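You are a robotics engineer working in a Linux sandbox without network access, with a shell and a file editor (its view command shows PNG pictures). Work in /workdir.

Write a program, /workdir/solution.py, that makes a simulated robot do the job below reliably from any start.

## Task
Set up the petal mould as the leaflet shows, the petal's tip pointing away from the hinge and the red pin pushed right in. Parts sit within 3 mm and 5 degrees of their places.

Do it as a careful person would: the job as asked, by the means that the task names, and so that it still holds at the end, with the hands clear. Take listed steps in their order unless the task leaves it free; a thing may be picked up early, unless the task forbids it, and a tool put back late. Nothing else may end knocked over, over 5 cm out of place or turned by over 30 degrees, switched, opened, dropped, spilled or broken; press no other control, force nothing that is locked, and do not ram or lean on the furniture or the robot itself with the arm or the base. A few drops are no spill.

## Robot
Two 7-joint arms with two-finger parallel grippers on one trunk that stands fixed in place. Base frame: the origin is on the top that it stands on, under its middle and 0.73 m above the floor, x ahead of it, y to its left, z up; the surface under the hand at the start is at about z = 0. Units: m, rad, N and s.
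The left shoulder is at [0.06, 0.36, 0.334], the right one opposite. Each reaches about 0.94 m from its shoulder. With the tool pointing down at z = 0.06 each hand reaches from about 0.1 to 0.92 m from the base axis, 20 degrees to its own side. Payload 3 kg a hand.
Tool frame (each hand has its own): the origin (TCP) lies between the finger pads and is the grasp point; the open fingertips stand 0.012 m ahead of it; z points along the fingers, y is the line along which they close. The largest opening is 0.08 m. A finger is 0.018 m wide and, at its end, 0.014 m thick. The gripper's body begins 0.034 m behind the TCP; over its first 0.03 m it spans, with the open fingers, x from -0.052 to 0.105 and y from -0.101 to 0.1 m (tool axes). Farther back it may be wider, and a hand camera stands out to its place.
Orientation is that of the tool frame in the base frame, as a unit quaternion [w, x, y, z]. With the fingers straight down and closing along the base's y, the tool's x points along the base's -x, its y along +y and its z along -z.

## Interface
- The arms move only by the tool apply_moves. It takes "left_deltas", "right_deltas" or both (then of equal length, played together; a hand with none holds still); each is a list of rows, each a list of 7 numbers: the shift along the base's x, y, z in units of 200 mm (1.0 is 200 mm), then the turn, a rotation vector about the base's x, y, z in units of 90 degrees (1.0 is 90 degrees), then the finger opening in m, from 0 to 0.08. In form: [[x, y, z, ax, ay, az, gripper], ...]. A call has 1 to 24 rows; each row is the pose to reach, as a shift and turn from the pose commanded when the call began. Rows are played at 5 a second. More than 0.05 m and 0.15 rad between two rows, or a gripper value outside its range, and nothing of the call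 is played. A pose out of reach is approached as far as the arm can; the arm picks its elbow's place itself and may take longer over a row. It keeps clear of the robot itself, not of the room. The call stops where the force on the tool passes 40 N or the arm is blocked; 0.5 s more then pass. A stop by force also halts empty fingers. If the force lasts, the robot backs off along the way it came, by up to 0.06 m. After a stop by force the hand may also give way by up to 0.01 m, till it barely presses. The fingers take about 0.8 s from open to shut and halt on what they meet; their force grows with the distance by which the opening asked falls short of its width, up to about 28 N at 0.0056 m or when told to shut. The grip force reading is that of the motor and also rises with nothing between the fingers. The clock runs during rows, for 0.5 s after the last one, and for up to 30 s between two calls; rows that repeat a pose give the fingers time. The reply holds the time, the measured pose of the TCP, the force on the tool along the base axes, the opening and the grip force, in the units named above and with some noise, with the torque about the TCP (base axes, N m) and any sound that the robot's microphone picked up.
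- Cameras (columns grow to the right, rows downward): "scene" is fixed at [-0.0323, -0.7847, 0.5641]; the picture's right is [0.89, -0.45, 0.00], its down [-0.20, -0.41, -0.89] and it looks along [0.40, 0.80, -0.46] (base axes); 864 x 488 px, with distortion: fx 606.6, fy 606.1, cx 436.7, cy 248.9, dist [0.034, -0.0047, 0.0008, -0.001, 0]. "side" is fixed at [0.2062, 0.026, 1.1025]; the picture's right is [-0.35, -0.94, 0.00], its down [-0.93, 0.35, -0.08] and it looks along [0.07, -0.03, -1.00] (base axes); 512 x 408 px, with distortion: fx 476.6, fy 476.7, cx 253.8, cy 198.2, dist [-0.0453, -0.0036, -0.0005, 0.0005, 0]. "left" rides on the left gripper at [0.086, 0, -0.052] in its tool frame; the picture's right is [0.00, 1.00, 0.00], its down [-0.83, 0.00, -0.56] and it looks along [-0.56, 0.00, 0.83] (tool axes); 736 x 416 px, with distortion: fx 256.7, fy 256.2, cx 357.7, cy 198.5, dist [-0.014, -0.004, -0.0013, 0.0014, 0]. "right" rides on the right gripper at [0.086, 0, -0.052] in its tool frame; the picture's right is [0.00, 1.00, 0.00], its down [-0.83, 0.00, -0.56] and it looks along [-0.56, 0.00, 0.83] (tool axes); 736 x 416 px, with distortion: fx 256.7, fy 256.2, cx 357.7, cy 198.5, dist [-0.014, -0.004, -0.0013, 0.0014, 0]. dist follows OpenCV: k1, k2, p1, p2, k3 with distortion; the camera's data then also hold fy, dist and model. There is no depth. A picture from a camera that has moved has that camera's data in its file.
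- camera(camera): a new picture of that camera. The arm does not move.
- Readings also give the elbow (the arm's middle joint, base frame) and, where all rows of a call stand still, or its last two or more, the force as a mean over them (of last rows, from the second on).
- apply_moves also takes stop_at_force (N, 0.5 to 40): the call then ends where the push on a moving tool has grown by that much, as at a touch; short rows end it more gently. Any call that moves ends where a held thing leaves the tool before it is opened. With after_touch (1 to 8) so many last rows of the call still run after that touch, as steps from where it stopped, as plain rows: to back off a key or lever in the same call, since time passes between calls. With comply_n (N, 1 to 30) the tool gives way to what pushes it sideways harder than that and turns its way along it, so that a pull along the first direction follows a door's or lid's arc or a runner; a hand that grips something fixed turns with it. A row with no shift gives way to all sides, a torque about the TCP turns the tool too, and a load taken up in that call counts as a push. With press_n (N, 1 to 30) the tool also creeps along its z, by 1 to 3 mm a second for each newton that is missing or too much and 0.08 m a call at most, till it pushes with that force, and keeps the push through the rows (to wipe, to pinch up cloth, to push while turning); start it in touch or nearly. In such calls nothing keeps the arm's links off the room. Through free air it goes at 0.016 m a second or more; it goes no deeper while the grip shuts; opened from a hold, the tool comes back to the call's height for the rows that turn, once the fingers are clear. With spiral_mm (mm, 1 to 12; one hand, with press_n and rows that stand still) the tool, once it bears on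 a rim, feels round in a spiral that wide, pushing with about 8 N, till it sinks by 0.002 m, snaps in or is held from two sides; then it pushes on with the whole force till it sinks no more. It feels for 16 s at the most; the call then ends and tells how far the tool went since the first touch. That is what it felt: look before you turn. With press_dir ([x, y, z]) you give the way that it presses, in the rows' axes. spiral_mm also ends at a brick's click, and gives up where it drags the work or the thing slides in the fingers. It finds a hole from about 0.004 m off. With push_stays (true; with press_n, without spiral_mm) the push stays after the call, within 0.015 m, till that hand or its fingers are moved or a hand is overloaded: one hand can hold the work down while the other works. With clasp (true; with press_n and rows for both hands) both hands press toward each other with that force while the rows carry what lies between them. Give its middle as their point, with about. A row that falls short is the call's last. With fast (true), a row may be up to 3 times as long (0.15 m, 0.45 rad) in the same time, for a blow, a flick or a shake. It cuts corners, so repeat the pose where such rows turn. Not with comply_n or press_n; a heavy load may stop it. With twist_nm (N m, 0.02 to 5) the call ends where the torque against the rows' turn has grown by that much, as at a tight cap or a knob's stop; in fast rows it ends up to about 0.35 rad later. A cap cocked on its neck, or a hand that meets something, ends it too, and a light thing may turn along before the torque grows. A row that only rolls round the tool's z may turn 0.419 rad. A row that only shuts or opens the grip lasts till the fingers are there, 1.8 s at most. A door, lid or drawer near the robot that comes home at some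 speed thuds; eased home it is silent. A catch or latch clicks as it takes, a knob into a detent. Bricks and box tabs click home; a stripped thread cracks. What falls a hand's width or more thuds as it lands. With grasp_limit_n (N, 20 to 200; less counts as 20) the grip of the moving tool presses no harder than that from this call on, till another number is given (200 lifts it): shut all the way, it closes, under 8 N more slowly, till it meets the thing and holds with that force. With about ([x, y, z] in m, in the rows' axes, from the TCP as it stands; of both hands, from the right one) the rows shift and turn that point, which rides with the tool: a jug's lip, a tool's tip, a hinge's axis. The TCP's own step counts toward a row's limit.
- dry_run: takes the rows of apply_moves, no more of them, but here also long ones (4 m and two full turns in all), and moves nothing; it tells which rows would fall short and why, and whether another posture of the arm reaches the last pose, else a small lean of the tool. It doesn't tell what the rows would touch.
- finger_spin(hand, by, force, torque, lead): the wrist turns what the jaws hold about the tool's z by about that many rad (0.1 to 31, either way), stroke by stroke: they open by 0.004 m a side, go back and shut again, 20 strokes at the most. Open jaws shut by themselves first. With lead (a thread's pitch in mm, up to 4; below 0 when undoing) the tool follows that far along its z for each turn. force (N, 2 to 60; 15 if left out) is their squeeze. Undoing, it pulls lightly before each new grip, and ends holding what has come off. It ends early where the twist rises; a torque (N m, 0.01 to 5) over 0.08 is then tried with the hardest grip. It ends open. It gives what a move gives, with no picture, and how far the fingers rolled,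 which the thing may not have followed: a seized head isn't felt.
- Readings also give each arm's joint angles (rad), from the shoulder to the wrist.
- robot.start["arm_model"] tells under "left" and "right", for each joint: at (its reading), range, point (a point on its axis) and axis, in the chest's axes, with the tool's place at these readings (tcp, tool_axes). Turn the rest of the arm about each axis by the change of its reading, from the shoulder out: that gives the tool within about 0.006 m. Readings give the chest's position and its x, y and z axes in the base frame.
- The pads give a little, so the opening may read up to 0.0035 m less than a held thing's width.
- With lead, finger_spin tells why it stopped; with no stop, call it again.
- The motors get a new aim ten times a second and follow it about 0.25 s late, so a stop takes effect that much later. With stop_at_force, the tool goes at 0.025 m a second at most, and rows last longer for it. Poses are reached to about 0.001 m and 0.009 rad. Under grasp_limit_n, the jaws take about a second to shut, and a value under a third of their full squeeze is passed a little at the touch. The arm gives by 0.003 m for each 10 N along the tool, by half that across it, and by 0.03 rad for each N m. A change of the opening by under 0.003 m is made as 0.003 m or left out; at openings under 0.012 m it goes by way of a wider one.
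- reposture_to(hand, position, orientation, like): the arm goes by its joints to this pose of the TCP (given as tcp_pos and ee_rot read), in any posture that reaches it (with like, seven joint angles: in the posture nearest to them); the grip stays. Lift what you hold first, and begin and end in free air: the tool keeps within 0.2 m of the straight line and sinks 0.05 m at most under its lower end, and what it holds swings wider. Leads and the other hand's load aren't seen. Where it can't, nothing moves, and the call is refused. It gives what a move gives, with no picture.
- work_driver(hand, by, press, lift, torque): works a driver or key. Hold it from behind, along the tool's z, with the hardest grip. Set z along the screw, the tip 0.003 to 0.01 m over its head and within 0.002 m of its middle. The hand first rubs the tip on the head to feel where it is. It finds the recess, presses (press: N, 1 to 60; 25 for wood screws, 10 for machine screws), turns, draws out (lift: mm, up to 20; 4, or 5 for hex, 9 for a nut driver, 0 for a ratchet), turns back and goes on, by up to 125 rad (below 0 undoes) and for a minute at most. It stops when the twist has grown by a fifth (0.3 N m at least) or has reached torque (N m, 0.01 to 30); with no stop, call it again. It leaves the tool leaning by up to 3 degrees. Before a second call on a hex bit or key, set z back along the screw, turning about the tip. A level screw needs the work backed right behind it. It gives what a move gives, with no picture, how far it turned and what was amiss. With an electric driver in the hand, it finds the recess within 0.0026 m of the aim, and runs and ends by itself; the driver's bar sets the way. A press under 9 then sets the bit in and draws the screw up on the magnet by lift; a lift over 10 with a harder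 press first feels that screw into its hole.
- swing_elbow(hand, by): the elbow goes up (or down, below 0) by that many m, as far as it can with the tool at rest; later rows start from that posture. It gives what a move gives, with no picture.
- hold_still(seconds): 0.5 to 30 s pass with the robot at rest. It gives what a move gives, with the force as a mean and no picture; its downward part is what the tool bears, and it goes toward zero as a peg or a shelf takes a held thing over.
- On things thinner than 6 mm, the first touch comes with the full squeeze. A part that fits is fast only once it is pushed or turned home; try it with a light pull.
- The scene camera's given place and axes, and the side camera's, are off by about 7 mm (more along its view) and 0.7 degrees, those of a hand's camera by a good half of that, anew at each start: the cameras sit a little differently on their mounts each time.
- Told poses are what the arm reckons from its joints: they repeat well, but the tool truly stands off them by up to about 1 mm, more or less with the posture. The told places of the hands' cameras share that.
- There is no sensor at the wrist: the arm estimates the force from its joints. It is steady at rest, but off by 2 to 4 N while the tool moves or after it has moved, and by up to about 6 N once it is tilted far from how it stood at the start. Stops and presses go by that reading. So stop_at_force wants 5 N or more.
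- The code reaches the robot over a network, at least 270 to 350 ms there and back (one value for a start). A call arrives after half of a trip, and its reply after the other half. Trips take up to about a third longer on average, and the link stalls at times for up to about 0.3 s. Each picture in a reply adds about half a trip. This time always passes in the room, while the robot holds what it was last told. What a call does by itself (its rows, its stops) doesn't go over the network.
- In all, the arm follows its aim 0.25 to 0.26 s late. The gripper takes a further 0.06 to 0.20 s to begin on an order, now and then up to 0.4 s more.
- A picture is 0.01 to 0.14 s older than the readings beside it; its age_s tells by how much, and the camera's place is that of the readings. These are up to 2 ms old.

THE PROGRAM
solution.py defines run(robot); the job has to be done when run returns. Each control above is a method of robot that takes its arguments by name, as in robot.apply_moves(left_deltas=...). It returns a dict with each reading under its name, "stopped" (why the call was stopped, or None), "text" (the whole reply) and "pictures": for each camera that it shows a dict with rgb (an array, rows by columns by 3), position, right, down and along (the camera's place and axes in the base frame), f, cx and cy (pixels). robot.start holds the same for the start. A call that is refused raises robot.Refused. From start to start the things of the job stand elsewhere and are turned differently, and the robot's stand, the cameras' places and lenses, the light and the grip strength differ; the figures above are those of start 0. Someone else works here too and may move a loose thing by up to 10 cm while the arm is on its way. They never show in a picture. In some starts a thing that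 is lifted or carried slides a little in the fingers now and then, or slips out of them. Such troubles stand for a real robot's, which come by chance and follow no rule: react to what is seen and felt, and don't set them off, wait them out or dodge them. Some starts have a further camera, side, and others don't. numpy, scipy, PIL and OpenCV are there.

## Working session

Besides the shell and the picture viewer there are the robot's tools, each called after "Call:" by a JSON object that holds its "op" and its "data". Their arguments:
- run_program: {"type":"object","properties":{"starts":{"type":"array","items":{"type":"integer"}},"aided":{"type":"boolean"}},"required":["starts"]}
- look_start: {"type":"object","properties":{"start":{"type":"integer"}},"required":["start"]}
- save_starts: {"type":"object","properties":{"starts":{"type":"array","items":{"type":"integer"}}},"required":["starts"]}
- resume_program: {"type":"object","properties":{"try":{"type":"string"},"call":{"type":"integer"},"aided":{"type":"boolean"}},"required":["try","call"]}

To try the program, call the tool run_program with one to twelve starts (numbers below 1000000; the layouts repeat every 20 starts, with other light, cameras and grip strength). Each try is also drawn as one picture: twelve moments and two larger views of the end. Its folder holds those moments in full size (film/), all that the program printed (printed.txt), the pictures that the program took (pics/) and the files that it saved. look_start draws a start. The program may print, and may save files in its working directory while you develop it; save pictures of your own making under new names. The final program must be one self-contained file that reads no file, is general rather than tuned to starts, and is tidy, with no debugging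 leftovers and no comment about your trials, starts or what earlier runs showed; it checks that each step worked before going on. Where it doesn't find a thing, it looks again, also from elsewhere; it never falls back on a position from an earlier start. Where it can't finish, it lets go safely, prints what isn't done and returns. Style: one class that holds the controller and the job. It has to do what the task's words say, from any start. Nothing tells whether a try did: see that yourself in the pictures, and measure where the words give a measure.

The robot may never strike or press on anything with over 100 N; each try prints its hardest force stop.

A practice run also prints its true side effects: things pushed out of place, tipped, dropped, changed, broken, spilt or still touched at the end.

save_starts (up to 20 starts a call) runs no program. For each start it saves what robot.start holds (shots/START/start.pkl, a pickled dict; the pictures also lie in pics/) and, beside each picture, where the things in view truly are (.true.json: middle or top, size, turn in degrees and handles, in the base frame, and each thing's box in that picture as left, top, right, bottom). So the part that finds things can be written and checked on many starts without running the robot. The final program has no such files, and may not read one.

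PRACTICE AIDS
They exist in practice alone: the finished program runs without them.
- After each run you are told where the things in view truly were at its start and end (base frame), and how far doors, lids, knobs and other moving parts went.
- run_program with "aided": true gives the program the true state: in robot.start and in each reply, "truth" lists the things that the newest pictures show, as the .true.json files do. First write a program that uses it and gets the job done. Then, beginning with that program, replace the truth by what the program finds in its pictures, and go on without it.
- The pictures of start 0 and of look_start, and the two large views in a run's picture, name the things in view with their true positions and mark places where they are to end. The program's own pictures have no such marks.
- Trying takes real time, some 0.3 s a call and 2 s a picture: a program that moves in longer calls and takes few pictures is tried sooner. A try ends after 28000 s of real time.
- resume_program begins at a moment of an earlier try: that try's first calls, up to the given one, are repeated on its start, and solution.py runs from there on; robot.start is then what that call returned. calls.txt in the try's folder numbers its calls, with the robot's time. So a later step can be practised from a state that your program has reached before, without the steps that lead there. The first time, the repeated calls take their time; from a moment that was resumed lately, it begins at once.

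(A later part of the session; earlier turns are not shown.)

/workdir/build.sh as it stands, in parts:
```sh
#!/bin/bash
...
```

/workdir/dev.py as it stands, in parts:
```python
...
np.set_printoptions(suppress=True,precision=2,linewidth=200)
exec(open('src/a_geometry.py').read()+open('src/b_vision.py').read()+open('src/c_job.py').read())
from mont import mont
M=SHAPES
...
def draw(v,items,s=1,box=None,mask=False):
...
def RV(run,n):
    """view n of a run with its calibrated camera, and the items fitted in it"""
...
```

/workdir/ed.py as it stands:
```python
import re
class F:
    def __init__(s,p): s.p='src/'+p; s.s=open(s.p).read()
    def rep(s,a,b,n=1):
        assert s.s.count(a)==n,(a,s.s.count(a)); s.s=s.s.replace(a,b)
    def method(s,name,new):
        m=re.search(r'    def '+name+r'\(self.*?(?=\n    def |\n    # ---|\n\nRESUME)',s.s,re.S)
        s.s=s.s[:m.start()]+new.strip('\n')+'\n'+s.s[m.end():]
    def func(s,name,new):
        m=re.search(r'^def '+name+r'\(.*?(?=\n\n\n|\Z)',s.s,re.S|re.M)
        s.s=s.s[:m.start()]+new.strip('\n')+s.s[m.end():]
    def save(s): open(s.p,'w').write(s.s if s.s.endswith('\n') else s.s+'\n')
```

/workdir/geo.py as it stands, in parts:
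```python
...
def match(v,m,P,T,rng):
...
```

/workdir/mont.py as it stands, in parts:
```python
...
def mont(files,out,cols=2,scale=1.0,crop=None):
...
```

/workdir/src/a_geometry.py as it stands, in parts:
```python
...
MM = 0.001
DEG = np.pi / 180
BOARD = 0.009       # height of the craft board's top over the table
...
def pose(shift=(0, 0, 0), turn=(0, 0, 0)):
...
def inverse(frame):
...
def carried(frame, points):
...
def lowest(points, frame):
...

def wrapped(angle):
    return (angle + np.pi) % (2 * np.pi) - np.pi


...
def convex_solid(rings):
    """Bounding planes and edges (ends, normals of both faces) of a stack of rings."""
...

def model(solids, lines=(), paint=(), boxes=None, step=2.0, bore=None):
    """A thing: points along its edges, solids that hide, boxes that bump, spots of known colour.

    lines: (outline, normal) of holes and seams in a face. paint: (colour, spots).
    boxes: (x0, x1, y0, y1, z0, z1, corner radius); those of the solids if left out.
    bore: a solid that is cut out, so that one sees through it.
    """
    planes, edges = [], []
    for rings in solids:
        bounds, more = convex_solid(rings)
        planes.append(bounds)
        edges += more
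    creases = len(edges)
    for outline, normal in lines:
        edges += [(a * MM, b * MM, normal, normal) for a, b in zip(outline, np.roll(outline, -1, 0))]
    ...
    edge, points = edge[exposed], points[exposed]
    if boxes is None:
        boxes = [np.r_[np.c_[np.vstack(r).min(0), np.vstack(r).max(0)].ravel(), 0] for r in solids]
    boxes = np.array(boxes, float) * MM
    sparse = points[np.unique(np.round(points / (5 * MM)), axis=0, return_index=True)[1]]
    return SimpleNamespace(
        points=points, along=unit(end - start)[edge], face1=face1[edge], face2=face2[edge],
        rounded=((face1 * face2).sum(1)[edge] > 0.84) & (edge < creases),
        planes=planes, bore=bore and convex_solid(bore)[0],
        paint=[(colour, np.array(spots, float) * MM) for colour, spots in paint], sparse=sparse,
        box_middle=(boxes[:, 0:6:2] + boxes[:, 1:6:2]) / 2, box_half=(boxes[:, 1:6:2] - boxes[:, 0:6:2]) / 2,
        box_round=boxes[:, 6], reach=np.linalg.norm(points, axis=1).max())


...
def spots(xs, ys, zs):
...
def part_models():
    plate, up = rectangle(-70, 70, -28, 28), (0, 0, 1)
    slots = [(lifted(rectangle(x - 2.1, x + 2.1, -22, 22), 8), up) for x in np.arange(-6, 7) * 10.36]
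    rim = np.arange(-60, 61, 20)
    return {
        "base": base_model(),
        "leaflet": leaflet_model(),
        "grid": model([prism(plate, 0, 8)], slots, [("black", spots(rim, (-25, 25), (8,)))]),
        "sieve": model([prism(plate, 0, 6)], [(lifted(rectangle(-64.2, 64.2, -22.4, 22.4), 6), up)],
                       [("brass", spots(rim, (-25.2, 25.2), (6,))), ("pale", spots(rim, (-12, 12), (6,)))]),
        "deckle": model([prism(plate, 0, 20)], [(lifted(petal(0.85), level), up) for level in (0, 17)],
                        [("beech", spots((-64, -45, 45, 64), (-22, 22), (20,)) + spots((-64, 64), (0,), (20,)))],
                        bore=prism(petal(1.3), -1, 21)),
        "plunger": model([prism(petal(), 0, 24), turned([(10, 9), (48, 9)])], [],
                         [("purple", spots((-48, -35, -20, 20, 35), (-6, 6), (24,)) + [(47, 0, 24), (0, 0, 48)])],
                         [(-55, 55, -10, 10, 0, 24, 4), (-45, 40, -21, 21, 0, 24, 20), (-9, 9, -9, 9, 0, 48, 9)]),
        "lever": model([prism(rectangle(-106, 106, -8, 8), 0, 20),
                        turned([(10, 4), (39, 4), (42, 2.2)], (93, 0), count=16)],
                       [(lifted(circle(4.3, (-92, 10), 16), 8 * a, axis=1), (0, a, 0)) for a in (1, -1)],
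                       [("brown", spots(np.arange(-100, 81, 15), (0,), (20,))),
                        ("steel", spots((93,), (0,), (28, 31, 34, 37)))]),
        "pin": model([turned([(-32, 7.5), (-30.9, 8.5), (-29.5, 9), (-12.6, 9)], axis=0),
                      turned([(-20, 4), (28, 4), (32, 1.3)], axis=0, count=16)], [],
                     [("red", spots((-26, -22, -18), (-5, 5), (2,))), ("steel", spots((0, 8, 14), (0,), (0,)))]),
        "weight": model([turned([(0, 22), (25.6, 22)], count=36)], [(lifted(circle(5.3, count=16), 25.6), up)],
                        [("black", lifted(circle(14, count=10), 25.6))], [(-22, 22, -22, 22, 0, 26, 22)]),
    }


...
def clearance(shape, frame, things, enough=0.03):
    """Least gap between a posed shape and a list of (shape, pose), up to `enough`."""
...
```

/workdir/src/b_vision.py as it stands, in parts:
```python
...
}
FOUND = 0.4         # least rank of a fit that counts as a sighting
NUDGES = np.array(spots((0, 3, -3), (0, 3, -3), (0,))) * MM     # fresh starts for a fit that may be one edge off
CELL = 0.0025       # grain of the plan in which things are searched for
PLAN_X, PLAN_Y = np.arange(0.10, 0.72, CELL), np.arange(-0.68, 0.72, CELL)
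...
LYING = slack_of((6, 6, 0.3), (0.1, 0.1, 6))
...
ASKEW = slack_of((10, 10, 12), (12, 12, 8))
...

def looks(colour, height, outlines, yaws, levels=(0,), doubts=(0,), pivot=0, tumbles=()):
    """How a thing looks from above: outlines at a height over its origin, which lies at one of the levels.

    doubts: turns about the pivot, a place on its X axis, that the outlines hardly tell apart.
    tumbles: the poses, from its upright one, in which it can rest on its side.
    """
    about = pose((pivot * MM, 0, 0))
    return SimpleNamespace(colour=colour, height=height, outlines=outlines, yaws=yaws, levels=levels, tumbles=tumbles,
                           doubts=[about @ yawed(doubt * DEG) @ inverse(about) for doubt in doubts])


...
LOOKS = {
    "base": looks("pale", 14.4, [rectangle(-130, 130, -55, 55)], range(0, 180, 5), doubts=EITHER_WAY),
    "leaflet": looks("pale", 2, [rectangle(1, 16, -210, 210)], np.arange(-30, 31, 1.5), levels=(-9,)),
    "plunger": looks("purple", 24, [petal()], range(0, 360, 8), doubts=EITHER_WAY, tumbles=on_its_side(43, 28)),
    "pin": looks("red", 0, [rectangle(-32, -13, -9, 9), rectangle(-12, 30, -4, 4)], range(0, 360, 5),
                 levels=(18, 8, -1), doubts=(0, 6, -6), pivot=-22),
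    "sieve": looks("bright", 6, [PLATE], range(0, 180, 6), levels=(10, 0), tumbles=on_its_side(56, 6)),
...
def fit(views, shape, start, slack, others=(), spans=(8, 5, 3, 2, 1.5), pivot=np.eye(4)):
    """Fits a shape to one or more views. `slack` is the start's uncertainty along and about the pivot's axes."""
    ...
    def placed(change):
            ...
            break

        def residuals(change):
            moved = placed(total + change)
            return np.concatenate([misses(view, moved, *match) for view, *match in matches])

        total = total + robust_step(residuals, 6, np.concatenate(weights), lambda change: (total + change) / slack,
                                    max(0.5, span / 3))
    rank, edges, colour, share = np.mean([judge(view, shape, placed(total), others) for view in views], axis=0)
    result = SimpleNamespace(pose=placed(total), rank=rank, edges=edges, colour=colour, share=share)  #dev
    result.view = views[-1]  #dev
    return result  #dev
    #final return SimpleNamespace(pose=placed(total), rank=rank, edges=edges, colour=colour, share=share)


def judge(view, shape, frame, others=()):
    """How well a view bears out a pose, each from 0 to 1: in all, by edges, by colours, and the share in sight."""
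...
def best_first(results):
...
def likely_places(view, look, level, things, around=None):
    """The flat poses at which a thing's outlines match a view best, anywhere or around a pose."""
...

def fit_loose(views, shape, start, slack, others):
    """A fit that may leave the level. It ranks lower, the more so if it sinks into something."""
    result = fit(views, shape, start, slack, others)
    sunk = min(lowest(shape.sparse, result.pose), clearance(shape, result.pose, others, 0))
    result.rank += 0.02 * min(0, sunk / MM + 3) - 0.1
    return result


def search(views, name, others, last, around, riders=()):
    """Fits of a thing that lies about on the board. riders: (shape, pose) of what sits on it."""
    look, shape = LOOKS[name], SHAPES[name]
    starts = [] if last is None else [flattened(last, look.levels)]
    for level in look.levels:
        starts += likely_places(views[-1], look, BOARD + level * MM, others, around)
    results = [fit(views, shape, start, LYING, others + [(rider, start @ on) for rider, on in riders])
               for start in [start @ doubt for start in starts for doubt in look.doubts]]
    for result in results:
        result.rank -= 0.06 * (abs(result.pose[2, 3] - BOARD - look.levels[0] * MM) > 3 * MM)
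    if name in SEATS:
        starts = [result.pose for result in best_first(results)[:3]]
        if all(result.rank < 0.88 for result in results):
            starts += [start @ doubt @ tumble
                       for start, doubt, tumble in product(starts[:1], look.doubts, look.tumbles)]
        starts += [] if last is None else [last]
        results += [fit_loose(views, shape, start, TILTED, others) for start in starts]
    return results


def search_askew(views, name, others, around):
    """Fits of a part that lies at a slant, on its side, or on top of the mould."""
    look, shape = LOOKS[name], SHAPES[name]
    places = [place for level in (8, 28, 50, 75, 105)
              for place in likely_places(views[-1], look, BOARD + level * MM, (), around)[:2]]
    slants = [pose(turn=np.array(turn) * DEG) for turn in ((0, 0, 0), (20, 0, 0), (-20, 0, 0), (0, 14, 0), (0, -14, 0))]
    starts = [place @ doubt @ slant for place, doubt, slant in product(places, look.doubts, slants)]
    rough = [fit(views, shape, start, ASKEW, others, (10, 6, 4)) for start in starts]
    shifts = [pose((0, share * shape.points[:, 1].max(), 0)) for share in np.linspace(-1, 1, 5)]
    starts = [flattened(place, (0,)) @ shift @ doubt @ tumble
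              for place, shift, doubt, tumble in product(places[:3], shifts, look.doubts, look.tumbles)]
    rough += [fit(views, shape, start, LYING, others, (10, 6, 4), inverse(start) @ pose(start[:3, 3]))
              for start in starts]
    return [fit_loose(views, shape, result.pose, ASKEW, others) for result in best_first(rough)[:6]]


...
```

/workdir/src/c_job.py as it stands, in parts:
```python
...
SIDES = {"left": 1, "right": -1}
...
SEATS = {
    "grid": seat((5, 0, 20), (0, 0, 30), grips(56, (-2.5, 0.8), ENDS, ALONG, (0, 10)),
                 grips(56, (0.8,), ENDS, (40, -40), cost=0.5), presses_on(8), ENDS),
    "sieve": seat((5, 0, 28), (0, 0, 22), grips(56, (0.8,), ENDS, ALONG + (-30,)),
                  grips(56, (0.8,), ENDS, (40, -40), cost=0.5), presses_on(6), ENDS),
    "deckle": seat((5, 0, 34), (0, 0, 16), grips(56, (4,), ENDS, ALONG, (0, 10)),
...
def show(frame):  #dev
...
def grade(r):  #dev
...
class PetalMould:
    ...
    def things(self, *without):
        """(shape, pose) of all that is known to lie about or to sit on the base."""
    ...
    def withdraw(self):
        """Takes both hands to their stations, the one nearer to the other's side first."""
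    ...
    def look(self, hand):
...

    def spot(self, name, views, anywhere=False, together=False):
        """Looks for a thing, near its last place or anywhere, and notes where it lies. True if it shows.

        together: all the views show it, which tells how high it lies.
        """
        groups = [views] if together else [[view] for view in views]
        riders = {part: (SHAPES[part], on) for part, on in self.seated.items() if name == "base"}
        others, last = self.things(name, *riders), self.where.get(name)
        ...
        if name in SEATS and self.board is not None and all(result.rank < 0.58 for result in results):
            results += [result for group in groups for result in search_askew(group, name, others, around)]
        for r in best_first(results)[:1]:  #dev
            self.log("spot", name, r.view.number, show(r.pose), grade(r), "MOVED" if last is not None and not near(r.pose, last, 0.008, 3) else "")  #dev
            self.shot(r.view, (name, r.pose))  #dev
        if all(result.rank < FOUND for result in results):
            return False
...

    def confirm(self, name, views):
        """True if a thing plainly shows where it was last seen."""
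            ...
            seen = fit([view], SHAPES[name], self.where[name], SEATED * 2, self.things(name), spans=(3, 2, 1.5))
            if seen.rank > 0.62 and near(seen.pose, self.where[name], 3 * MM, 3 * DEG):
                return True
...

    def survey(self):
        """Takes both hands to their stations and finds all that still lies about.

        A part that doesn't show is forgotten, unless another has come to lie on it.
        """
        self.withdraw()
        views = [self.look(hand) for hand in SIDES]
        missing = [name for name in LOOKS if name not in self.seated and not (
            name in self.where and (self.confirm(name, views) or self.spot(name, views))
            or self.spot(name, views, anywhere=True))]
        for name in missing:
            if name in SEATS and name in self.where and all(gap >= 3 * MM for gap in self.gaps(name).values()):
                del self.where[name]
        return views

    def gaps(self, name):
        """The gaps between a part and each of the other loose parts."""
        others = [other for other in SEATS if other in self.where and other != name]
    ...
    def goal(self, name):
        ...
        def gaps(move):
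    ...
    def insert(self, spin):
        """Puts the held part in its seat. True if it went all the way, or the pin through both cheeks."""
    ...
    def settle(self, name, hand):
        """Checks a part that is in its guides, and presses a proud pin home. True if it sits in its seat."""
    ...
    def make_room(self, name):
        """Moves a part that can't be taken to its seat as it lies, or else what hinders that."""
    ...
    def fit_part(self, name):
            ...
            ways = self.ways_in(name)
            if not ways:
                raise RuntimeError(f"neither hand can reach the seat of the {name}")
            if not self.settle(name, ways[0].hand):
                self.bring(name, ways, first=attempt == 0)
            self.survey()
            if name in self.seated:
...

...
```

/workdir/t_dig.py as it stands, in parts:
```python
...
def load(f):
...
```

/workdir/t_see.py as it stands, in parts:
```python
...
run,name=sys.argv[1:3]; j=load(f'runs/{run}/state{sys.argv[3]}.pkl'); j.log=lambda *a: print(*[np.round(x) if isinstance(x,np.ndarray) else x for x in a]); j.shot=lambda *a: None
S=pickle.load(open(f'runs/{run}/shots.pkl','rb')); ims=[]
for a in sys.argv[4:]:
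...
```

View /workdir/v/m.png

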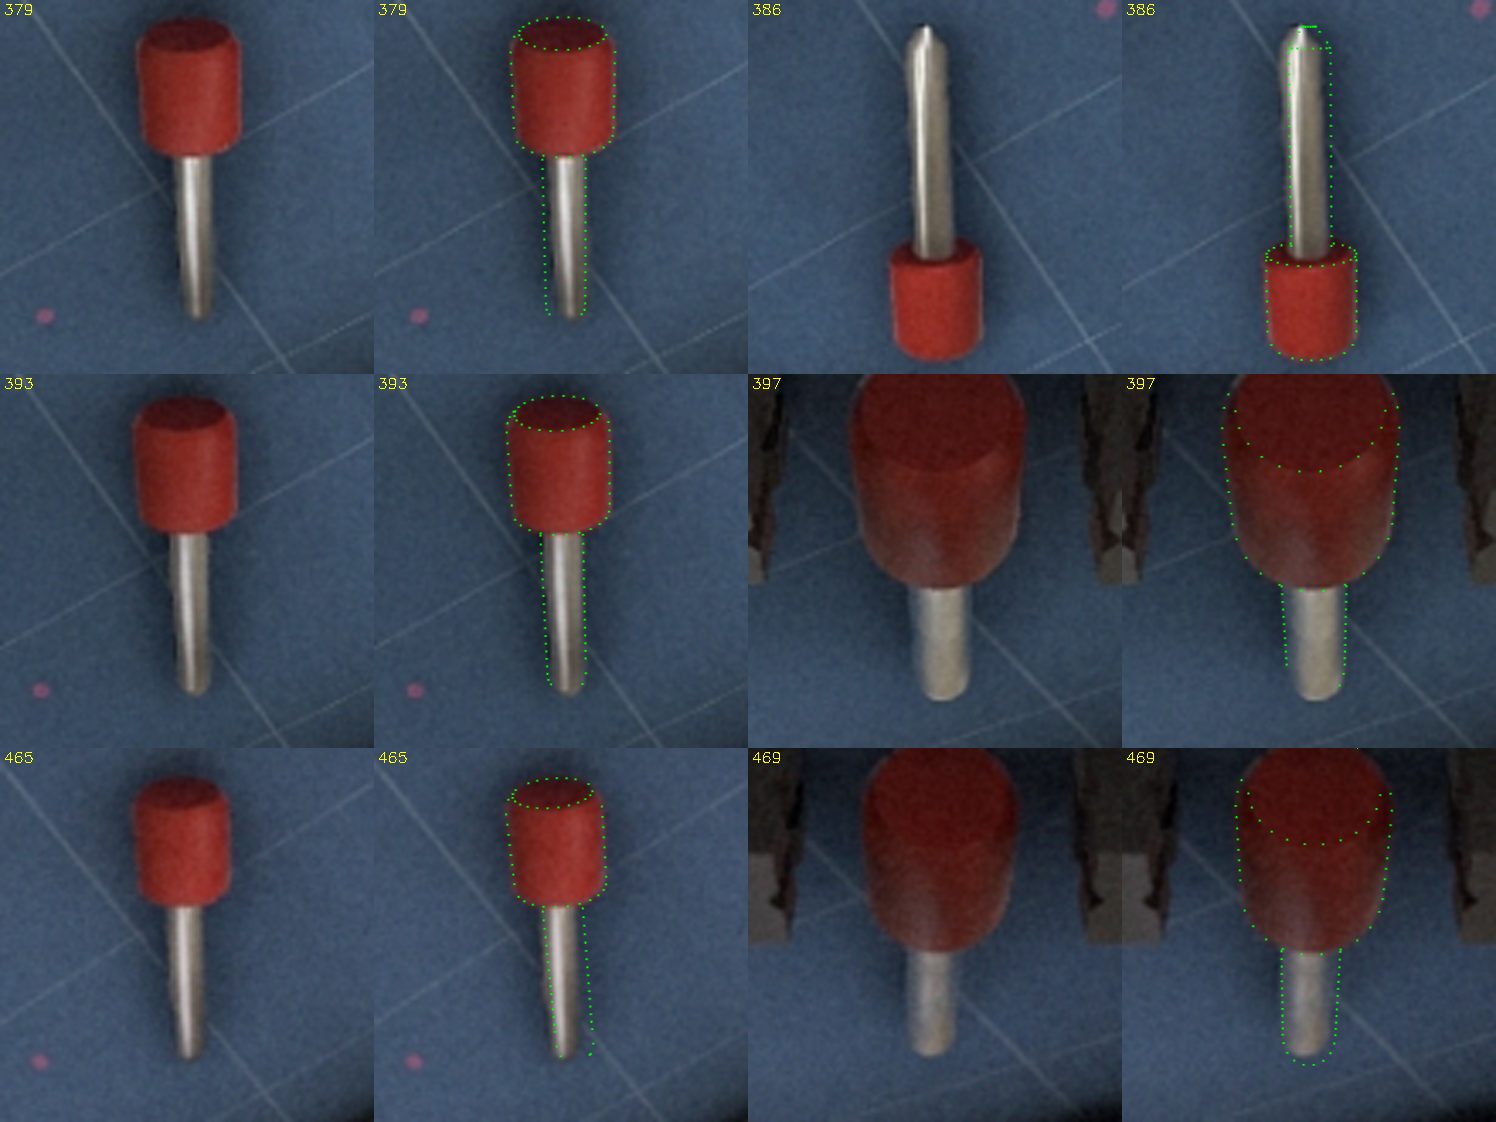

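```bash
cd /workdir && python3 - <<'EOF'
from ed import F
a=F('a_geometry.py')
a.rep('''def wrapped(angle):''','''def unrolled(frame):
    """The pose, turned about its X axis till its Y axis is level."""
    return frame @ pose(turn=(-np.arctan2(frame[2, 1], frame[2, 2]), 0, 0))


def wrapped(angle):''')
a.rep('''def model(solids, lines=(), paint=(), boxes=None, step=2.0, bore=None):''','''def model(solids, lines=(), paint=(), boxes=None, step=2.0, bore=None, rolls=False):''')
a.rep('''    bore: a solid that is cut out, so that one sees through it.
''','''    bore: a solid that is cut out, so that one sees through it. rolls: it is round about its X axis.
''')
a.rep('''planes=planes, bore=bore and convex_solid(bore)[0],''','''planes=planes, bore=bore and convex_solid(bore)[0], rolls=rolls,''')
a.rep('''("steel", spots((0, 8, 14), (0,), (0,)))]),''','''("steel", spots((0, 8, 14), (0,), (0,)))],
                     rolls=True),''')
a.save()
b=F('b_vision.py')
b.rep('''def looks(colour, height, outlines, yaws, levels=(0,), doubts=(0,), pivot=0, tumbles=()):''','''def looks(colour, height, outlines, yaws, levels=(0,), dip=0, doubts=(0,), pivot=0, tumbles=()):''')
b.rep('''    doubts: turns about the pivot, a place''','''    dip: how far its X axis points down at any level but the first, which is where it belongs.
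    doubts: turns about the pivot, a place''')
b.rep('''levels=levels, tumbles=tumbles,
''','''levels=levels, tumbles=tumbles,
                           dip=pose(turn=(0, dip * DEG, 0)),
''')
b.rep('''levels=(18, 8, -1), doubts''','''levels=(18, 7.4, -1.6), dip=7, doubts''')
b.rep('''    rank, edges, colour, share = np.mean([judge(view, shape, placed(total), others) for view in views], axis=0)
    result = SimpleNamespace(pose=placed(total), rank''','''    frame = unrolled(placed(total)) if shape.rolls else placed(total)
    rank, edges, colour, share = np.mean([judge(view, shape, frame, others) for view in views], axis=0)
    result = SimpleNamespace(pose=frame, rank''')
b.rep('''#final return SimpleNamespace(pose=placed(total), rank''','''#final return SimpleNamespace(pose=frame, rank''')
b.func('fit_loose','''
def fit_loose(views, shape, start, slack, others):
    """A fit that may leave the level. It ranks lower, the more so if it sinks into something or hangs in the air."""
    result = fit(views, shape, start, slack, others)
    gap = min(lowest(shape.sparse, result.pose), clearance(shape, result.pose, others, 0.045)) / MM
    result.rank -= 0.1 + 0.02 * max(0, -3 - gap) + 0.01 * max(0, gap - 25)
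    return result
''')
b.rep('''    results = [fit(views, shape, start, LYING, others + [(rider, start @ on) for rider, on in riders])
               for start in [start @ doubt for start in starts for doubt in look.doubts]]
    for result in results:
        result.rank -= 0.06 * (abs(result.pose[2, 3] - BOARD - look.levels[0] * MM) > 3 * MM)
''','''    results = []
    for start, doubt in product(starts, look.doubts):
        astray = abs(start[2, 3] - BOARD - look.levels[0] * MM) > 3 * MM
        start = start @ doubt @ (look.dip if astray else np.eye(4))
        results.append(fit(views, shape, start, LYING, others + [(rider, start @ on) for rider, on in riders]))
        results[-1].rank -= 0.06 * astray
''')
b.save()
EOF
grep -E "camera" runs/033_start131/calls.txt | awk '$1>325 && $1<470{printf "%s ",$1}'; ls runs/033_start131/state*; grep -E "spot pin" runs/033_start120/log.txt | cut -c1-100 | tail -22
```

```text
329 330 334 338 342 346 352 359 367 368 370 372 377 379 384 386 391 393 397 401 410 411 413 416 419 420 422 424 429 431 434 436 440 444 453 454 456 458 463 465 469 runs/033_start131/state120.pkl
runs/033_start131/state146.pkl
runs/033_start131/state164.pkl
runs/033_start131/state178.pkl
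runs/033_start131/state204.pkl
runs/033_start131/state22.pkl
runs/033_start131/state222.pkl
runs/033_start131/state256.pkl
runs/033_start131/state284.pkl
runs/033_start131/state310.pkl
runs/033_start131/state330.pkl
runs/033_start131/state368.pkl
runs/033_start131/state41.pkl
runs/033_start131/state411.pkl
runs/033_start131/state420.pkl
runs/033_start131/state454.pkl
runs/033_start131/state483.pkl
runs/033_start131/state525.pkl
runs/033_start131/state553.pkl
runs/033_start131/state581.pkl
runs/033_start131/state612.pkl
runs/033_start131/state633.pkl
runs/033_start131/state75.pkl
runs/033_start131/state93.pkl
[490 1215s] spot pin 490 [389.9, 2.6, 14.3, 2.5, 11.8, -21.5] rank 0.56 e 0.67 c 1.00 s 0.97 
[507 1268s] spot pin 507 [328.4, 31.3, 8.0, -0.0, 0.0, 159.9] rank 0.65 e 0.82 c 1.00 s 0.57 MOVED
[515 1293s] spot pin 515 [368.1, 7.6, 16.6, -2.2, 7.5, -14.6] rank 0.59 e 0.70 c 1.00 s 0.97 MOVED
[523 1315s] spot pin 523 [368.2, 8.1, 15.2, 33.1, 7.4, -16.5] rank 0.55 e 0.66 c 1.00 s 0.97 
[541 1378s] spot pin 540 [388.8, 34.9, 27.0, 0.0, -0.0, 120.7] rank 0.77 e 0.77 c 1.00 s 0.97 MOVED
[545 1393s] spot pin 545 [391.5, 28.4, 17.9, -8.1, 5.7, 120.4] rank 0.53 e 0.64 c 1.00 s 0.97 MOVED
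[551 1436s] spot pin 551 [391.4, 26.2, 14.7, -18.0, 1.2, 119.7] rank 0.58 e 0.68 c 1.00 s 0.99 
[575 1506s] spot pin 575 [382.6, 167.1, 13.3, -12.8, 20.4, 145.3] rank 0.55 e 0.66 c 1.00 s 0.96 
[581 1545s] spot pin 581 [381.8, 167.1, 13.7, -12.1, 18.3, 145.4] rank 0.59 e 0.69 c 1.00 s 0.97 
[600 1586s] spot pin 599 [377.8, 176.2, 27.0, -0.0, 0.0, 149.3] rank 0.70 e 0.70 c 1.00 s 0.98 MOVED
[606 1604s] spot pin 606 [382.3, 170.2, 13.7, -28.2, -43.2, 148.2] rank 0.56 e 0.67 c 1.00 s 0.98 MO
[612 1639s] spot pin 612 [381.4, 170.7, 14.2, -26.8, -43.5, 146.9] rank 0.59 e 0.69 c 1.00 s 0.97 
[633 1687s] spot pin 632 [408.3, 139.1, 8.0, 0.0, -0.0, 35.4] rank 0.67 e 0.74 c 1.00 s 0.97 MOVED
[640 1706s] spot pin 640 [405.9, 145.0, 16.1, 9.1, 11.6, 30.1] rank 0.58 e 0.69 c 1.00 s 0.98 MOVED
[646 1734s] spot pin 646 [405.7, 145.0, 15.6, 9.3, 11.3, 30.3] rank 0.58 e 0.69 c 1.00 s 0.97 
[653 1755s] spot pin 653 [406.0, 145.4, 15.8, 11.8, 11.3, 30.1] rank 0.61 e 0.72 c 1.00 s 0.96 
[674 1806s] spot pin 673 [397.5, 135.2, 27.0, -0.0, 0.0, 173.3] rank 0.59 e 0.59 c 1.00 s 0.97 MOVED
[680 1824s] spot pin 680 [404.3, 128.0, 17.0, -0.0, -0.0, 179.0] rank 0.56 e 0.63 c 1.00 s 0.97 MOVE
[692 1863s] spot pin 691 [405.4, 122.3, 9.7, -9.7, 34.7, 173.9] rank 0.61 e 0.71 c 1.00 s 0.98 MOVED
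[696 1895s] spot pin 696 [403.5, 127.4, 14.0, -17.1, 39.6, 171.6] rank 0.55 e 0.66 c 1.00 s 0.97 
[703 1929s] spot pin 703 [402.3, 127.2, 16.4, -11.2, 13.9, 179.0] rank 0.58 e 0.68 c 1.00 s 0.96 
[724 1986s] spot pin 724 [405.4, 109.1, 13.5, -16.8, 1.4, 148.3] rank 0.56 e 0.66 c 1.00 s 0.97 
```

```bash
cd /workdir && cat > t_pin2.py <<'EOF'
from t_dig import *
run=sys.argv[1]
S=pickle.load(open(f'runs/{run}/shots.pkl','rb'))
cams=[int(l.split()[0]) for l in open(f'runs/{run}/calls.txt') if 'camera' in l]
states=sorted(int(f.split('state')[1][:-4]) for f in glob.glob(f'runs/{run}/state*.pkl'))
log=open(f'runs/{run}/log.txt').read().split('\n')
import re
first=int(sys.argv[2])
for l in log:
    m=re.match(r'\[(\d+) \d+s\] spot pin (\d+) (\[.*?\])',l)
    if not m or int(m[1])<first: continue
    n=int(m[2]); st=max(s for s in states if s<n); j=load(f'runs/{run}/state{st}.pkl'); j.shot=lambda *a: None
    out=[]; j.log=lambda *a: out.append(a)
    v,_=RV(run,n); v.number=n; views=[v]
    old=eval(m[3]); j.where['pin']=pose(np.array(old[:3])*MM,np.array(old[3:])*DEG)
    p=cams[cams.index(n)-1]
    stereo=v.camera[2,3]<0.27
    if stereo:
        u,_=RV(run,p); u.camera=u.told@inverse(v.told)@v.camera; u.number=p
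        if u.camera[2,3]<0.27: views=[u,v]
    j.spot('pin',views,together=True)
    T=j.where['pin']
    print(n,len(views),np.round(old),'->',np.round(show(T),1),out[0][4])
EOF
python3 t_pin2.py 033_start131 325 > /tmp/a.txt & python3 t_pin2.py 033_start120 470 > /tmp/b.txt; wait; cat /tmp/a.txt /tmp/b.txt
```

```text
330 1 [ 340. -118.   27.    0.    0.  -93.] -> [ 340.3 -117.9   27.   -92.8    0. ] rank 0.73 e 0.73 c 1.00 s 0.98
338 2 [ 348. -114.   27.    0.    0.  -86.] -> [ 344.6 -112.6   16.5  -85.7    7. ] rank 0.55 e 0.61 c 1.00 s 0.99
346 2 [ 343. -112.   15.   -3.   20.  -88.] -> [ 342.3 -112.4   16.1  -91.1    7. ] rank 0.59 e 0.65 c 1.00 s 0.97
372 2 [400. -26.  13. -12.  23. 145.] -> [400.2 -26.6  13.1 148.1  13. ] rank 0.57 e 0.68 c 1.00 s 0.97
379 1 [400. -26.  18.  -7.   3. 148.] -> [399.6 -26.2  16.3 148.5   7. ] rank 0.69 e 0.75 c 1.00 s 0.96
386 2 [401. -26.  13. -27. -25. 148.] -> [399.9 -26.8  16.3 150.7   7. ] rank 0.60 e 0.67 c 1.00 s 0.97
393 2 [400. -27.  17.  -9.   4. 149.] -> [399.4 -26.7  16.4 149.7   7. ] rank 0.69 e 0.76 c 1.00 s 0.96
410 1 [409. -36.   8.  -0.   0. 151.] -> [401.7 -13.7  27.  152.7   0. ] rank 0.71 e 0.71 c 1.00 s 0.98
416 2 [406. -24.  15. -16.   3. 154.] -> [406.2 -24.5  14.7 154.4  12.1] rank 0.58 e 0.68 c 1.00 s 0.99
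424 2 [406. -25.  14. -25. -32. 152.] -> [404.7 -25.   16.3 155.5   7. ] rank 0.58 e 0.64 c 1.00 s 0.97
431 1 [406. -25.  15. -20. -34. 152.] -> [405.6 -24.5  16.9 154.1   7. ] rank 0.74 e 0.81 c 1.00 s 0.96
436 2 [406. -25.  14. -25. -32. 154.] -> [405.6 -24.9  16.  155.7   7. ] rank 0.60 e 0.67 c 1.00 s 0.97
458 2 [398. -28.  14. -30. -36. 143.] -> [397.3 -28.8  16.4 147.5   7. ] rank 0.58 e 0.64 c 1.00 s 0.97
465 1 [396. -30.  17.  -7.   1. 150.] -> [396.3 -29.2  16.4 147.1   7. ] rank 0.63 e 0.70 c 1.00 s 0.96
487 2 [405. -31.  14. -12.  20. 145.] -> [403.1 -31.5  16.5 150.7   7. ] rank 0.59 e 0.65 c 1.00 s 0.97
494 1 [404. -31.  16. -10.   2. 149.] -> [404.3 -30.7  16.9 148.9   7. ] rank 0.75 e 0.81 c 1.00 s 0.96
499 2 [405. -31.  14. -16.   5. 150.] -> [405.1 -31.5  13.5 150.3  12.4] rank 0.61 e 0.72 c 1.00 s 0.97
506 2 [404. -32.  16. -12.   5. 150.] -> [403.9 -31.5  16.4 151.    7. ] rank 0.65 e 0.72 c 1.00 s 0.97
529 2 [402. -30.  12. -22. -11. 148.] -> [400.3 -30.3  16.1 150.7   7. ] rank 0.61 e 0.68 c 1.00 s 0.97
536 2 [400. -31.  16.  -8.   0. 152.] -> [400.7 -29.3  16.4 148.    7. ] rank 0.66 e 0.72 c 1.00 s 0.96
557 2 [406. -30.  14. -11.  25. 144.] -> [404.3 -30.5  16.5 150.4   7. ] rank 0.56 e 0.63 c 1.00 s 0.97
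564 2 [404. -31.  17.  -8.   3. 152.] -> [403.8 -31.2  16.8 152.1   7. ] rank 0.62 e 0.69 c 1.00 s 0.96
585 2 [405. -30.  13. -17.   5. 147.] -> [402.8 -30.2  16.2 150.2   7. ] rank 0.58 e 0.64 c 1.00 s 0.97
476 1 [391.  13.  27.  -0.  -0. -14.] -> [391.2  13.   27.  -14.2   0. ] rank 0.70 e 0.70 c 1.00 s 0.98
482 2 [391.   2.  15.   4.   9. -21.] -> [391.    2.   16.2 -21.8   7. ] rank 0.58 e 0.65 c 1.00 s 0.98
490 1 [390.   3.  14.   2.  12. -22.] -> [389.6   2.5  13.8 -21.6  12. ] rank 0.60 e 0.70 c 1.00 s 0.97
507 1 [328.  31.   8.  -0.   0. 160.] -> [370.1  17.1   7.6 -12.6   6.9] rank 0.65 e 0.71 c 1.00 s 1.00
515 2 [368.   8.  17.  -2.   8. -15.] -> [368.1   7.7  16.4 -14.7   7. ] rank 0.65 e 0.71 c 1.00 s 0.97
523 2 [368.   8.  15.  33.   7. -16.] -> [367.9   8.3  14.8 -13.7  11. ] rank 0.56 e 0.67 c 1.00 s 0.97
540 1 [389.  35.  27.   0.  -0. 121.] -> [388.9  34.9  27.  120.7   0. ] rank 0.77 e 0.78 c 1.00 s 0.97
545 2 [392.  28.  18.  -8.   6. 120.] -> [392.   27.1  16.7 120.5   7. ] rank 0.54 e 0.61 c 1.00 s 0.97
551 1 [391.  26.  15. -18.   1. 120.] -> [388.4  31.9  27.  119.7   0. ] rank 0.61 e 0.62 c 1.00 s 0.97
575 2 [383. 167.  13. -13.  20. 145.] -> [381.  166.7  16.3 150.7   7. ] rank 0.55 e 0.61 c 1.00 s 0.97
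581 1 [382. 167.  14. -12.  18. 145.] -> [381.7 167.3  14.5 147.9  10.4] rank 0.60 e 0.71 c 1.00 s 0.97
599 1 [378. 176.  27.  -0.   0. 149.] -> [377.9 176.1  27.  149.2   0. ] rank 0.70 e 0.71 c 1.00 s 0.98
606 2 [382. 170.  14. -28. -43. 148.] -> [381.5 171.   16.4 150.3   7. ] rank 0.56 e 0.62 c 1.00 s 0.97
612 1 [381. 171.  14. -27. -44. 147.] -> [380.9 171.1  16.4 150.6   7. ] rank 0.62 e 0.69 c 1.00 s 0.97
632 1 [408. 139.   8.   0.  -0.  35.] -> [408.5 139.    7.4  30.9   6.9] rank 0.69 e 0.75 c 1.00 s 1.00
640 2 [406. 145.  16.   9.  12.  30.] -> [405.8 145.2  16.4  32.    7. ] rank 0.61 e 0.67 c 1.00 s 0.99
646 2 [406. 145.  16.   9.  11.  30.] -> [405.8 145.4  16.4  31.9   7. ] rank 0.60 e 0.66 c 1.00 s 0.97
653 2 [406. 145.  16.  12.  11.  30.] -> [405.8 145.7  16.4  32.    7. ] rank 0.63 e 0.70 c 1.00 s 0.97
673 1 [398. 135.  27.  -0.   0. 173.] -> [405.9 121.5   7.5 178.8   7. ] rank 0.62 e 0.69 c 1.00 s 0.97
680 2 [404. 128.  17.  -0.  -0. 179.] -> [403.1 128.3  16.2 177.6   7. ] rank 0.57 e 0.63 c 1.00 s 0.97
691 1 [405. 122.  10. -10.  35. 174.] -> [405.8 121.4   7.5 178.5   7. ] rank 0.65 e 0.71 c 1.00 s 0.97
696 2 [404. 127.  14. -17.  40. 172.] -> [402.9 128.   16.  177.7   7. ] rank 0.57 e 0.64 c 1.00 s 0.97
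703 2 [402. 127.  16. -11.  14. 179.] -> [ 402.2  127.1   16.4 -179.4    7. ] rank 0.61 e 0.67 c 1.00 s 0.96
724 2 [405. 109.  14. -17.   1. 148.] -> [405.4 109.1  13.5 148.9  11.9] rank 0.55 e 0.66 c 1.00 s 0.97
```

```bash
cd /workdir && cat > t_led.py <<'EOF'
from t_dig import *
run='033_start128'; j=load(f'runs/{run}/state122.pkl'); others=j.things('sieve'); look=LOOKS['sieve']; sh=M['sieve']
base=j.where['base']; ims=[]
for n in (121,122,124,127,130,133):
    v,_=RV(run,n)
    if n==122: v.camera=v.told@j.mount['right']
    print(n,[np.round(show(p)[:4]).tolist() for level in (8, 28, 50, 75, 105) for p in likely_places(v, look, BOARD + level * MM, (), None)[:2] if abs(p[0,3]-0.3)<0.07 and abs(p[1,3]-0.03)<0.07])
    rs=[]
    for side in (1,-1):
      for d in (0,):
        for tum in look.tumbles:
            st=base@pose((5*MM,side*39*MM,14.4*MM))@tum
            r=fit([v],sh,st,ASKEW,others,(10,6,4)); r=fit_loose([v],sh,r.pose,ASKEW,others); rs.append(r)
    for r in best_first(rs)[:2]: print('   ',np.round(show(r.pose)),np.round(carried(r.pose,sh.points.mean(0))*1000),grade(r))
    ims.append(draw(v,[(sh,best_first(rs)[0].pose)],0.7))
mont(ims,'v/m.png',3)
EOF
python3 t_led.py
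```

```text
121 []
    [235.  30.  56. -88.  91.] [239.  30.  55.] rank 0.21 e 0.71 c 0.57 s 0.62
    [239.  22.  53. -89.  99.] [235.  21.  52.] rank 0.14 e 0.56 c 0.57 s 0.53
122 []
    [237.  23.  47. -91.  86.] [241.  23.  48.] rank 0.21 e 0.79 c 0.56 s 0.65
    [310.  27.  46. -90.  89.] [306.  27.  46.] rank -0.02 e 0.55 c 0.30 s 0.91
124 [[265.0, 92.0, 59.0, 90.0], [273.0, 92.0, 84.0, 90.0], [273.0, 37.0, 84.0, 90.0], [285.0, 92.0, 114.0, 90.0]]
    [317.  28.  39. -89. 117.] [314.  28.  37.] rank 0.18 e 0.50 c 0.77 s 0.78
    [308.  31.  53. -90.  81.] [312.  31.  53.] rank 0.15 e 0.70 c 0.36 s 0.96
127 [[278.0, -23.0, 84.0, 90.0]]
    [318.  29.  50. -90. 118.] [314.  29.  49.] rank 0.38 e 0.92 c 0.52 s 1.00
    [313.  28.  48. -90.  62.] [316.  28.  50.] rank 0.24 e 0.84 c 0.41 s 1.00
130 [[305.0, 37.0, 84.0, 90.0]]
    [322.  35.  61. -90.  96.] [318.  35.  60.] rank 0.07 e 0.55 c 0.30 s 1.00
    [309.  22.  44. -89.  93.] [313.  22.  43.] rank 0.03 e 0.52 c 0.46 s 0.65
133 []
    [317.  26.  61. -89.  91.] [313.  26.  61.] rank 0.05 e 0.66 c 0.22 s 1.00
    [307.  33.  44. -91.  84.] [310.  33.  45.] rank -0.06 e 0.77 c 0.17 s 0.73
```

```bash
cd /workdir && python3 - <<'EOF'
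from ed import F
a=F('a_geometry.py')
a.rep('''("pale", spots(rim, (-12, 12), (6,)))]),''','''("steel", spots(rim, (-12, 12), (6,)))]),''')
a.save()
b=F('b_vision.py')
b.rep('''def search_askew(views, name, others, around):
    """Fits of a part that lies at a slant, on its side, or on top of the mould."""''','''def search_askew(views, name, others, around, base):
    """Fits of a part that lies at a slant, on its side, on top of the mould, or leaning on its guides."""''')
b.rep('''    rough = [fit(views, shape, start, ASKEW, others, (10, 6, 4)) for start in starts]
''','''    ledges = [pose(np.array([5, 48 * side, 14.4]) * MM, (25 * DEG * side, 0, 0)) for side in (1, -1)]
    starts += [base @ ledge @ tumble for ledge, tumble in product(ledges, look.tumbles)]
    rough = [fit(views, shape, start, ASKEW, others, (10, 6, 4)) for start in starts]
''')
b.save()
c=F('c_job.py')
c.rep('''            results += [result for group in groups for result in search_askew(group, name, others, around)]
''','''            for group in groups:
                results += search_askew(group, name, others, around, self.where["base"])
''')
c.method('survey','''
    def survey(self):
        """Takes both hands to their stations and finds all that still lies about.

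        A part that doesn't show is forgotten, unless another has come to lie on it.
        """
        self.withdraw()
        views = [self.look(hand) for hand in SIDES]
        missing = [name for name in LOOKS if name not in self.seated
                   and not (name in self.where and (self.confirm(name, views) or self.spot(name, views)))]
        for name in missing:
            known_part = name in SEATS and name in self.where
            covered = known_part and any(gap < 3 * MM for gap in self.gaps(name).values())
            if not covered and not self.spot(name, views, anywhere=True) and known_part:
                del self.where[name]
        return views
''')
c.rep('''            if not ways:
                raise RuntimeError(f"neither hand can reach the seat of the {name}")
            if not self.settle(name, ways[0].hand):
''','''            if not ways:
                self.make_room(min(self.gaps(name), default=name,
                                   key=lambda other: self.gap(name, self.goal(name), other)))
            elif not self.settle(name, ways[0].hand):
''')
c.save()
EOF
cat > /tmp/t.py <<'EOF'
from t_dig import *
run='033_start128'; j=load(f'runs/{run}/state122.pkl'); j.shot=lambda *a: None; j.log=lambda *a: print(*a)
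for n in (121,122,124,127,130,133):
    v,_=RV(run,n); v.number=n
    if n==122: v.camera=v.told@j.mount['right']
    j.where.pop('sieve',None); j.spot('sieve',[v],anywhere=True)
EOF
cp /tmp/t.py t_tmp.py; python3 t_tmp.py
```

```text
spot sieve 121 [315.57  38.85  57.34 -89.99 116.8 ] rank 0.48 e 0.93 c 0.62 s 0.98 
spot sieve 122 [311.86  21.92  44.13 -90.41  62.54] rank 0.30 e 0.67 c 0.69 s 0.87 
spot sieve 124 [310.28  31.45  49.8  -90.36  62.33] rank 0.65 e 0.88 c 0.85 s 1.00 
spot sieve 127 [317.8   28.44  51.01 -90.   117.91] rank 0.61 e 0.92 c 0.77 s 1.00 
spot sieve 130 [316.64  31.71  53.37 -90.48 118.23] rank 0.62 e 0.85 c 0.85 s 1.00 
spot sieve 133 [318.27  28.11  52.64 -89.76 118.5 ] rank 0.65 e 0.92 c 0.82 s 1.00 
```

```bash
cd /workdir && python3 - <<'EOF'
from ed import F
c=F('c_job.py')
c.rep('''            known_part = name in SEATS and name in self.where
            covered = known_part and any(gap < 3 * MM for gap in self.gaps(name).values())
            if not covered and not self.spot(name, views, anywhere=True) and known_part:
                del self.where[name]
''','''            known_part = name in SEATS and name in self.where
            if known_part and any(gap < 3 * MM for gap in self.gaps(name).values()):
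                self.spot(name, views, anywhere=True, least=PLAIN)
            elif not self.spot(name, views, anywhere=True) and known_part:
                del self.where[name]
''')
c.rep('''def spot(self, name, views, anywhere=False, together=False):''','''def spot(self, name, views, anywhere=False, together=False, least=FOUND):''')
c.rep('''        if all(result.rank < FOUND for result in results):''','''        if all(result.rank < least for result in results):''')
c.rep('''seen.rank > 0.62 and''','''seen.rank > PLAIN and''')
c.save()
b=F('b_vision.py')
b.rep('''counts as a sighting
''','''counts as a sighting
PLAIN = 0.62        # rank of a sighting that leaves no doubt
''')
b.save()
EOF
./build.sh dev 033_start128/state122.pkl
```

```text
1823 solution.py
```

Call:
{"op": "resume_program", "data": {"try": "runs/033_start128", "call": 122}}

```text
start 128: the program ran to its end; ended at 783 s after 213 calls; force stops 0; side effects: none; picture: runs/037_start128/film.png
truly, at the start (base frame, m): drain grid middle [0.365, 0.32, 0.023], turned -90.0 degrees; wire sieve plate middle [0.365, -0.26, 0.022], turned -90.0 degrees; petal deckle middle [0.438, 0.328, 0.019], turned 88.0 degrees; petal plunger middle [0.437, 0.09, 0.033], turned -153.0 degrees; press lever middle [0.456, -0.319, 0.03], turned 80.0 degrees; hinge pin middle [0.452, -0.07, 0.027], turned -90.0 degrees; iron weight middle [0.418, -0.007, 0.022], turned -102.0 degrees; petal mould leaflet middle [0.632, 0.118, 0.133], turned -91.0 degrees; blue craft board middle [0.35, 0.03, 0.014], turned -90.0 degrees; mould base middle [0.275, 0.035, 0.063], turned -90.0 degrees
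truly, at the end (base frame, m): drain grid middle [0.273, 0.03, 0.033], turned 90.0 degrees; wire sieve plate middle [0.273, 0.03, 0.04], turned 90.0 degrees; petal deckle middle [0.273, 0.03, 0.053], turned -91.0 degrees; petal plunger middle [0.273, 0.031, 0.067], turned -91.0 degrees; press lever middle [0.273, 0.043, 0.112], turned -91.0 degrees; hinge pin middle [0.269, 0.135, 0.102], turned -91.0 degrees; iron weight middle [0.273, -0.05, 0.123], turned -162.0 degrees; petal mould leaflet middle [0.632, 0.118, 0.133], turned -91.0 degrees; mould base middle [0.273, 0.035, 0.063], turned -91.0 degrees; blue craft board middle [0.35, 0.03, 0.014], turned -90.0 degrees
```

```bash
cd /workdir && ./ev.sh 037_start128; ./build.sh dev 033_start136/state191.pkl; python3 - <<'EOF'
import pickle,sys
sys.path.insert(0,'.')
from dev import *
s=pickle.load(open('runs/033_start136/state191.pkl','rb')); import glob
prev=sorted(int(f.split('state')[1][:-4]) for f in glob.glob('runs/033_start136/state*.pkl'))
p=pickle.load(open(f'runs/033_start136/state{prev[-2]}.pkl','rb'))
s['where']['weight']=p['where']['weight']; pickle.dump(s,open('runs/033_start136/stateX.pkl','wb')); print(prev)
EOF
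mv runs/033_start136/stateX.pkl runs/033_start136/fixed.pkl; ./build.sh dev 033_start136/fixed.pkl
```

```text
== 037_start128
124 spot sieve [315,37,55,90,-88,-56] r 0.48 e 0.93 c 0.63 s 0.98 
124 NOTE study sieve
128 spot sieve [310,30,49,-48,49,-80] r 0.55 M
128 way sieve right [2,-27,4,-117,0,-0] 0.024 1.31 ROUGH
141 aside sieve False
141 NOTE put aside sieve [300,-212,22,-16,-28,117]
146 held slid [1,-2,-1,-0,1,-0] r 0.00 e 0.26 c 0.00 s 0.57
156 spot sieve [308,-206,9,0,0,119] r 0.91 M
1823 solution.py
[24, 42, 65, 82, 93, 143, 171, 191]
1823 solution.py
```

Call:
{"op": "resume_program", "data": {"try": "runs/033_start136", "call": 191}}

```text
start 136: the program ran to its end; ended at 1012 s after 249 calls; force stops 0; side effects: none; picture: runs/038_start136/film.png
truly, at the start (base frame, m): drain grid middle [0.365, 0.42, 0.023], turned -90.0 degrees; wire sieve plate middle [0.365, -0.16, 0.022], turned -90.0 degrees; petal deckle middle [0.472, 0.462, 0.019], turned 73.0 degrees; petal plunger middle [0.389, 0.24, 0.033], turned 69.0 degrees; press lever middle [0.511, -0.173, 0.03], turned 143.0 degrees; hinge pin middle [0.452, 0.03, 0.027], turned -90.0 degrees; iron weight middle [0.364, -0.045, 0.022], turned -83.0 degrees; petal mould leaflet middle [0.625, 0.13, 0.133], turned -90.0 degrees; blue craft board middle [0.35, 0.13, 0.014], turned -90.0 degrees
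truly, at the end (base frame, m): drain grid middle [0.275, 0.13, 0.033], turned 90.0 degrees; wire sieve plate middle [0.275, 0.131, 0.04], turned -90.0 degrees; petal deckle middle [0.276, 0.13, 0.053], turned -90.0 degrees; petal plunger middle [0.275, 0.13, 0.067], turned -91.0 degrees; press lever middle [0.275, 0.143, 0.112], turned -90.0 degrees; hinge pin middle [0.27, 0.236, 0.102], turned -90.0 degrees; iron weight middle [0.275, 0.05, 0.123], turned -137.0 degrees; mould base middle [0.275, 0.135, 0.063], turned -90.0 degrees; blue craft board middle [0.35, 0.13, 0.014], turned -90.0 degrees; petal mould leaflet middle [0.625, 0.13, 0.133], turned -90.0 degrees
```

```bash
cd /workdir && sed -i '/^            self.see_base(self.look(hand))  #dev$/d' src/c_job.py && ./build.sh final && awk 'length>120' solution.py; grep -nE "dev|log\(|DROPS|RESUME|pickle|open\(" solution.py; python3 -m pyflakes solution.py 2>&1 | head; cp solution.py final_0620.py
```

```text
1717 solution.py
288:# Ranges of log(R/G), log(B/G) and log(G), with the board's blue at (-0.30, 0.31, 0).
355:    return np.log(rgb[..., 2] ** 2 / rgb[..., 0] / rgb[..., 1])
373:    red, green, blue = np.log(soft / board).transpose(2, 0, 1)
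python3.13: No module named pyflakes
```

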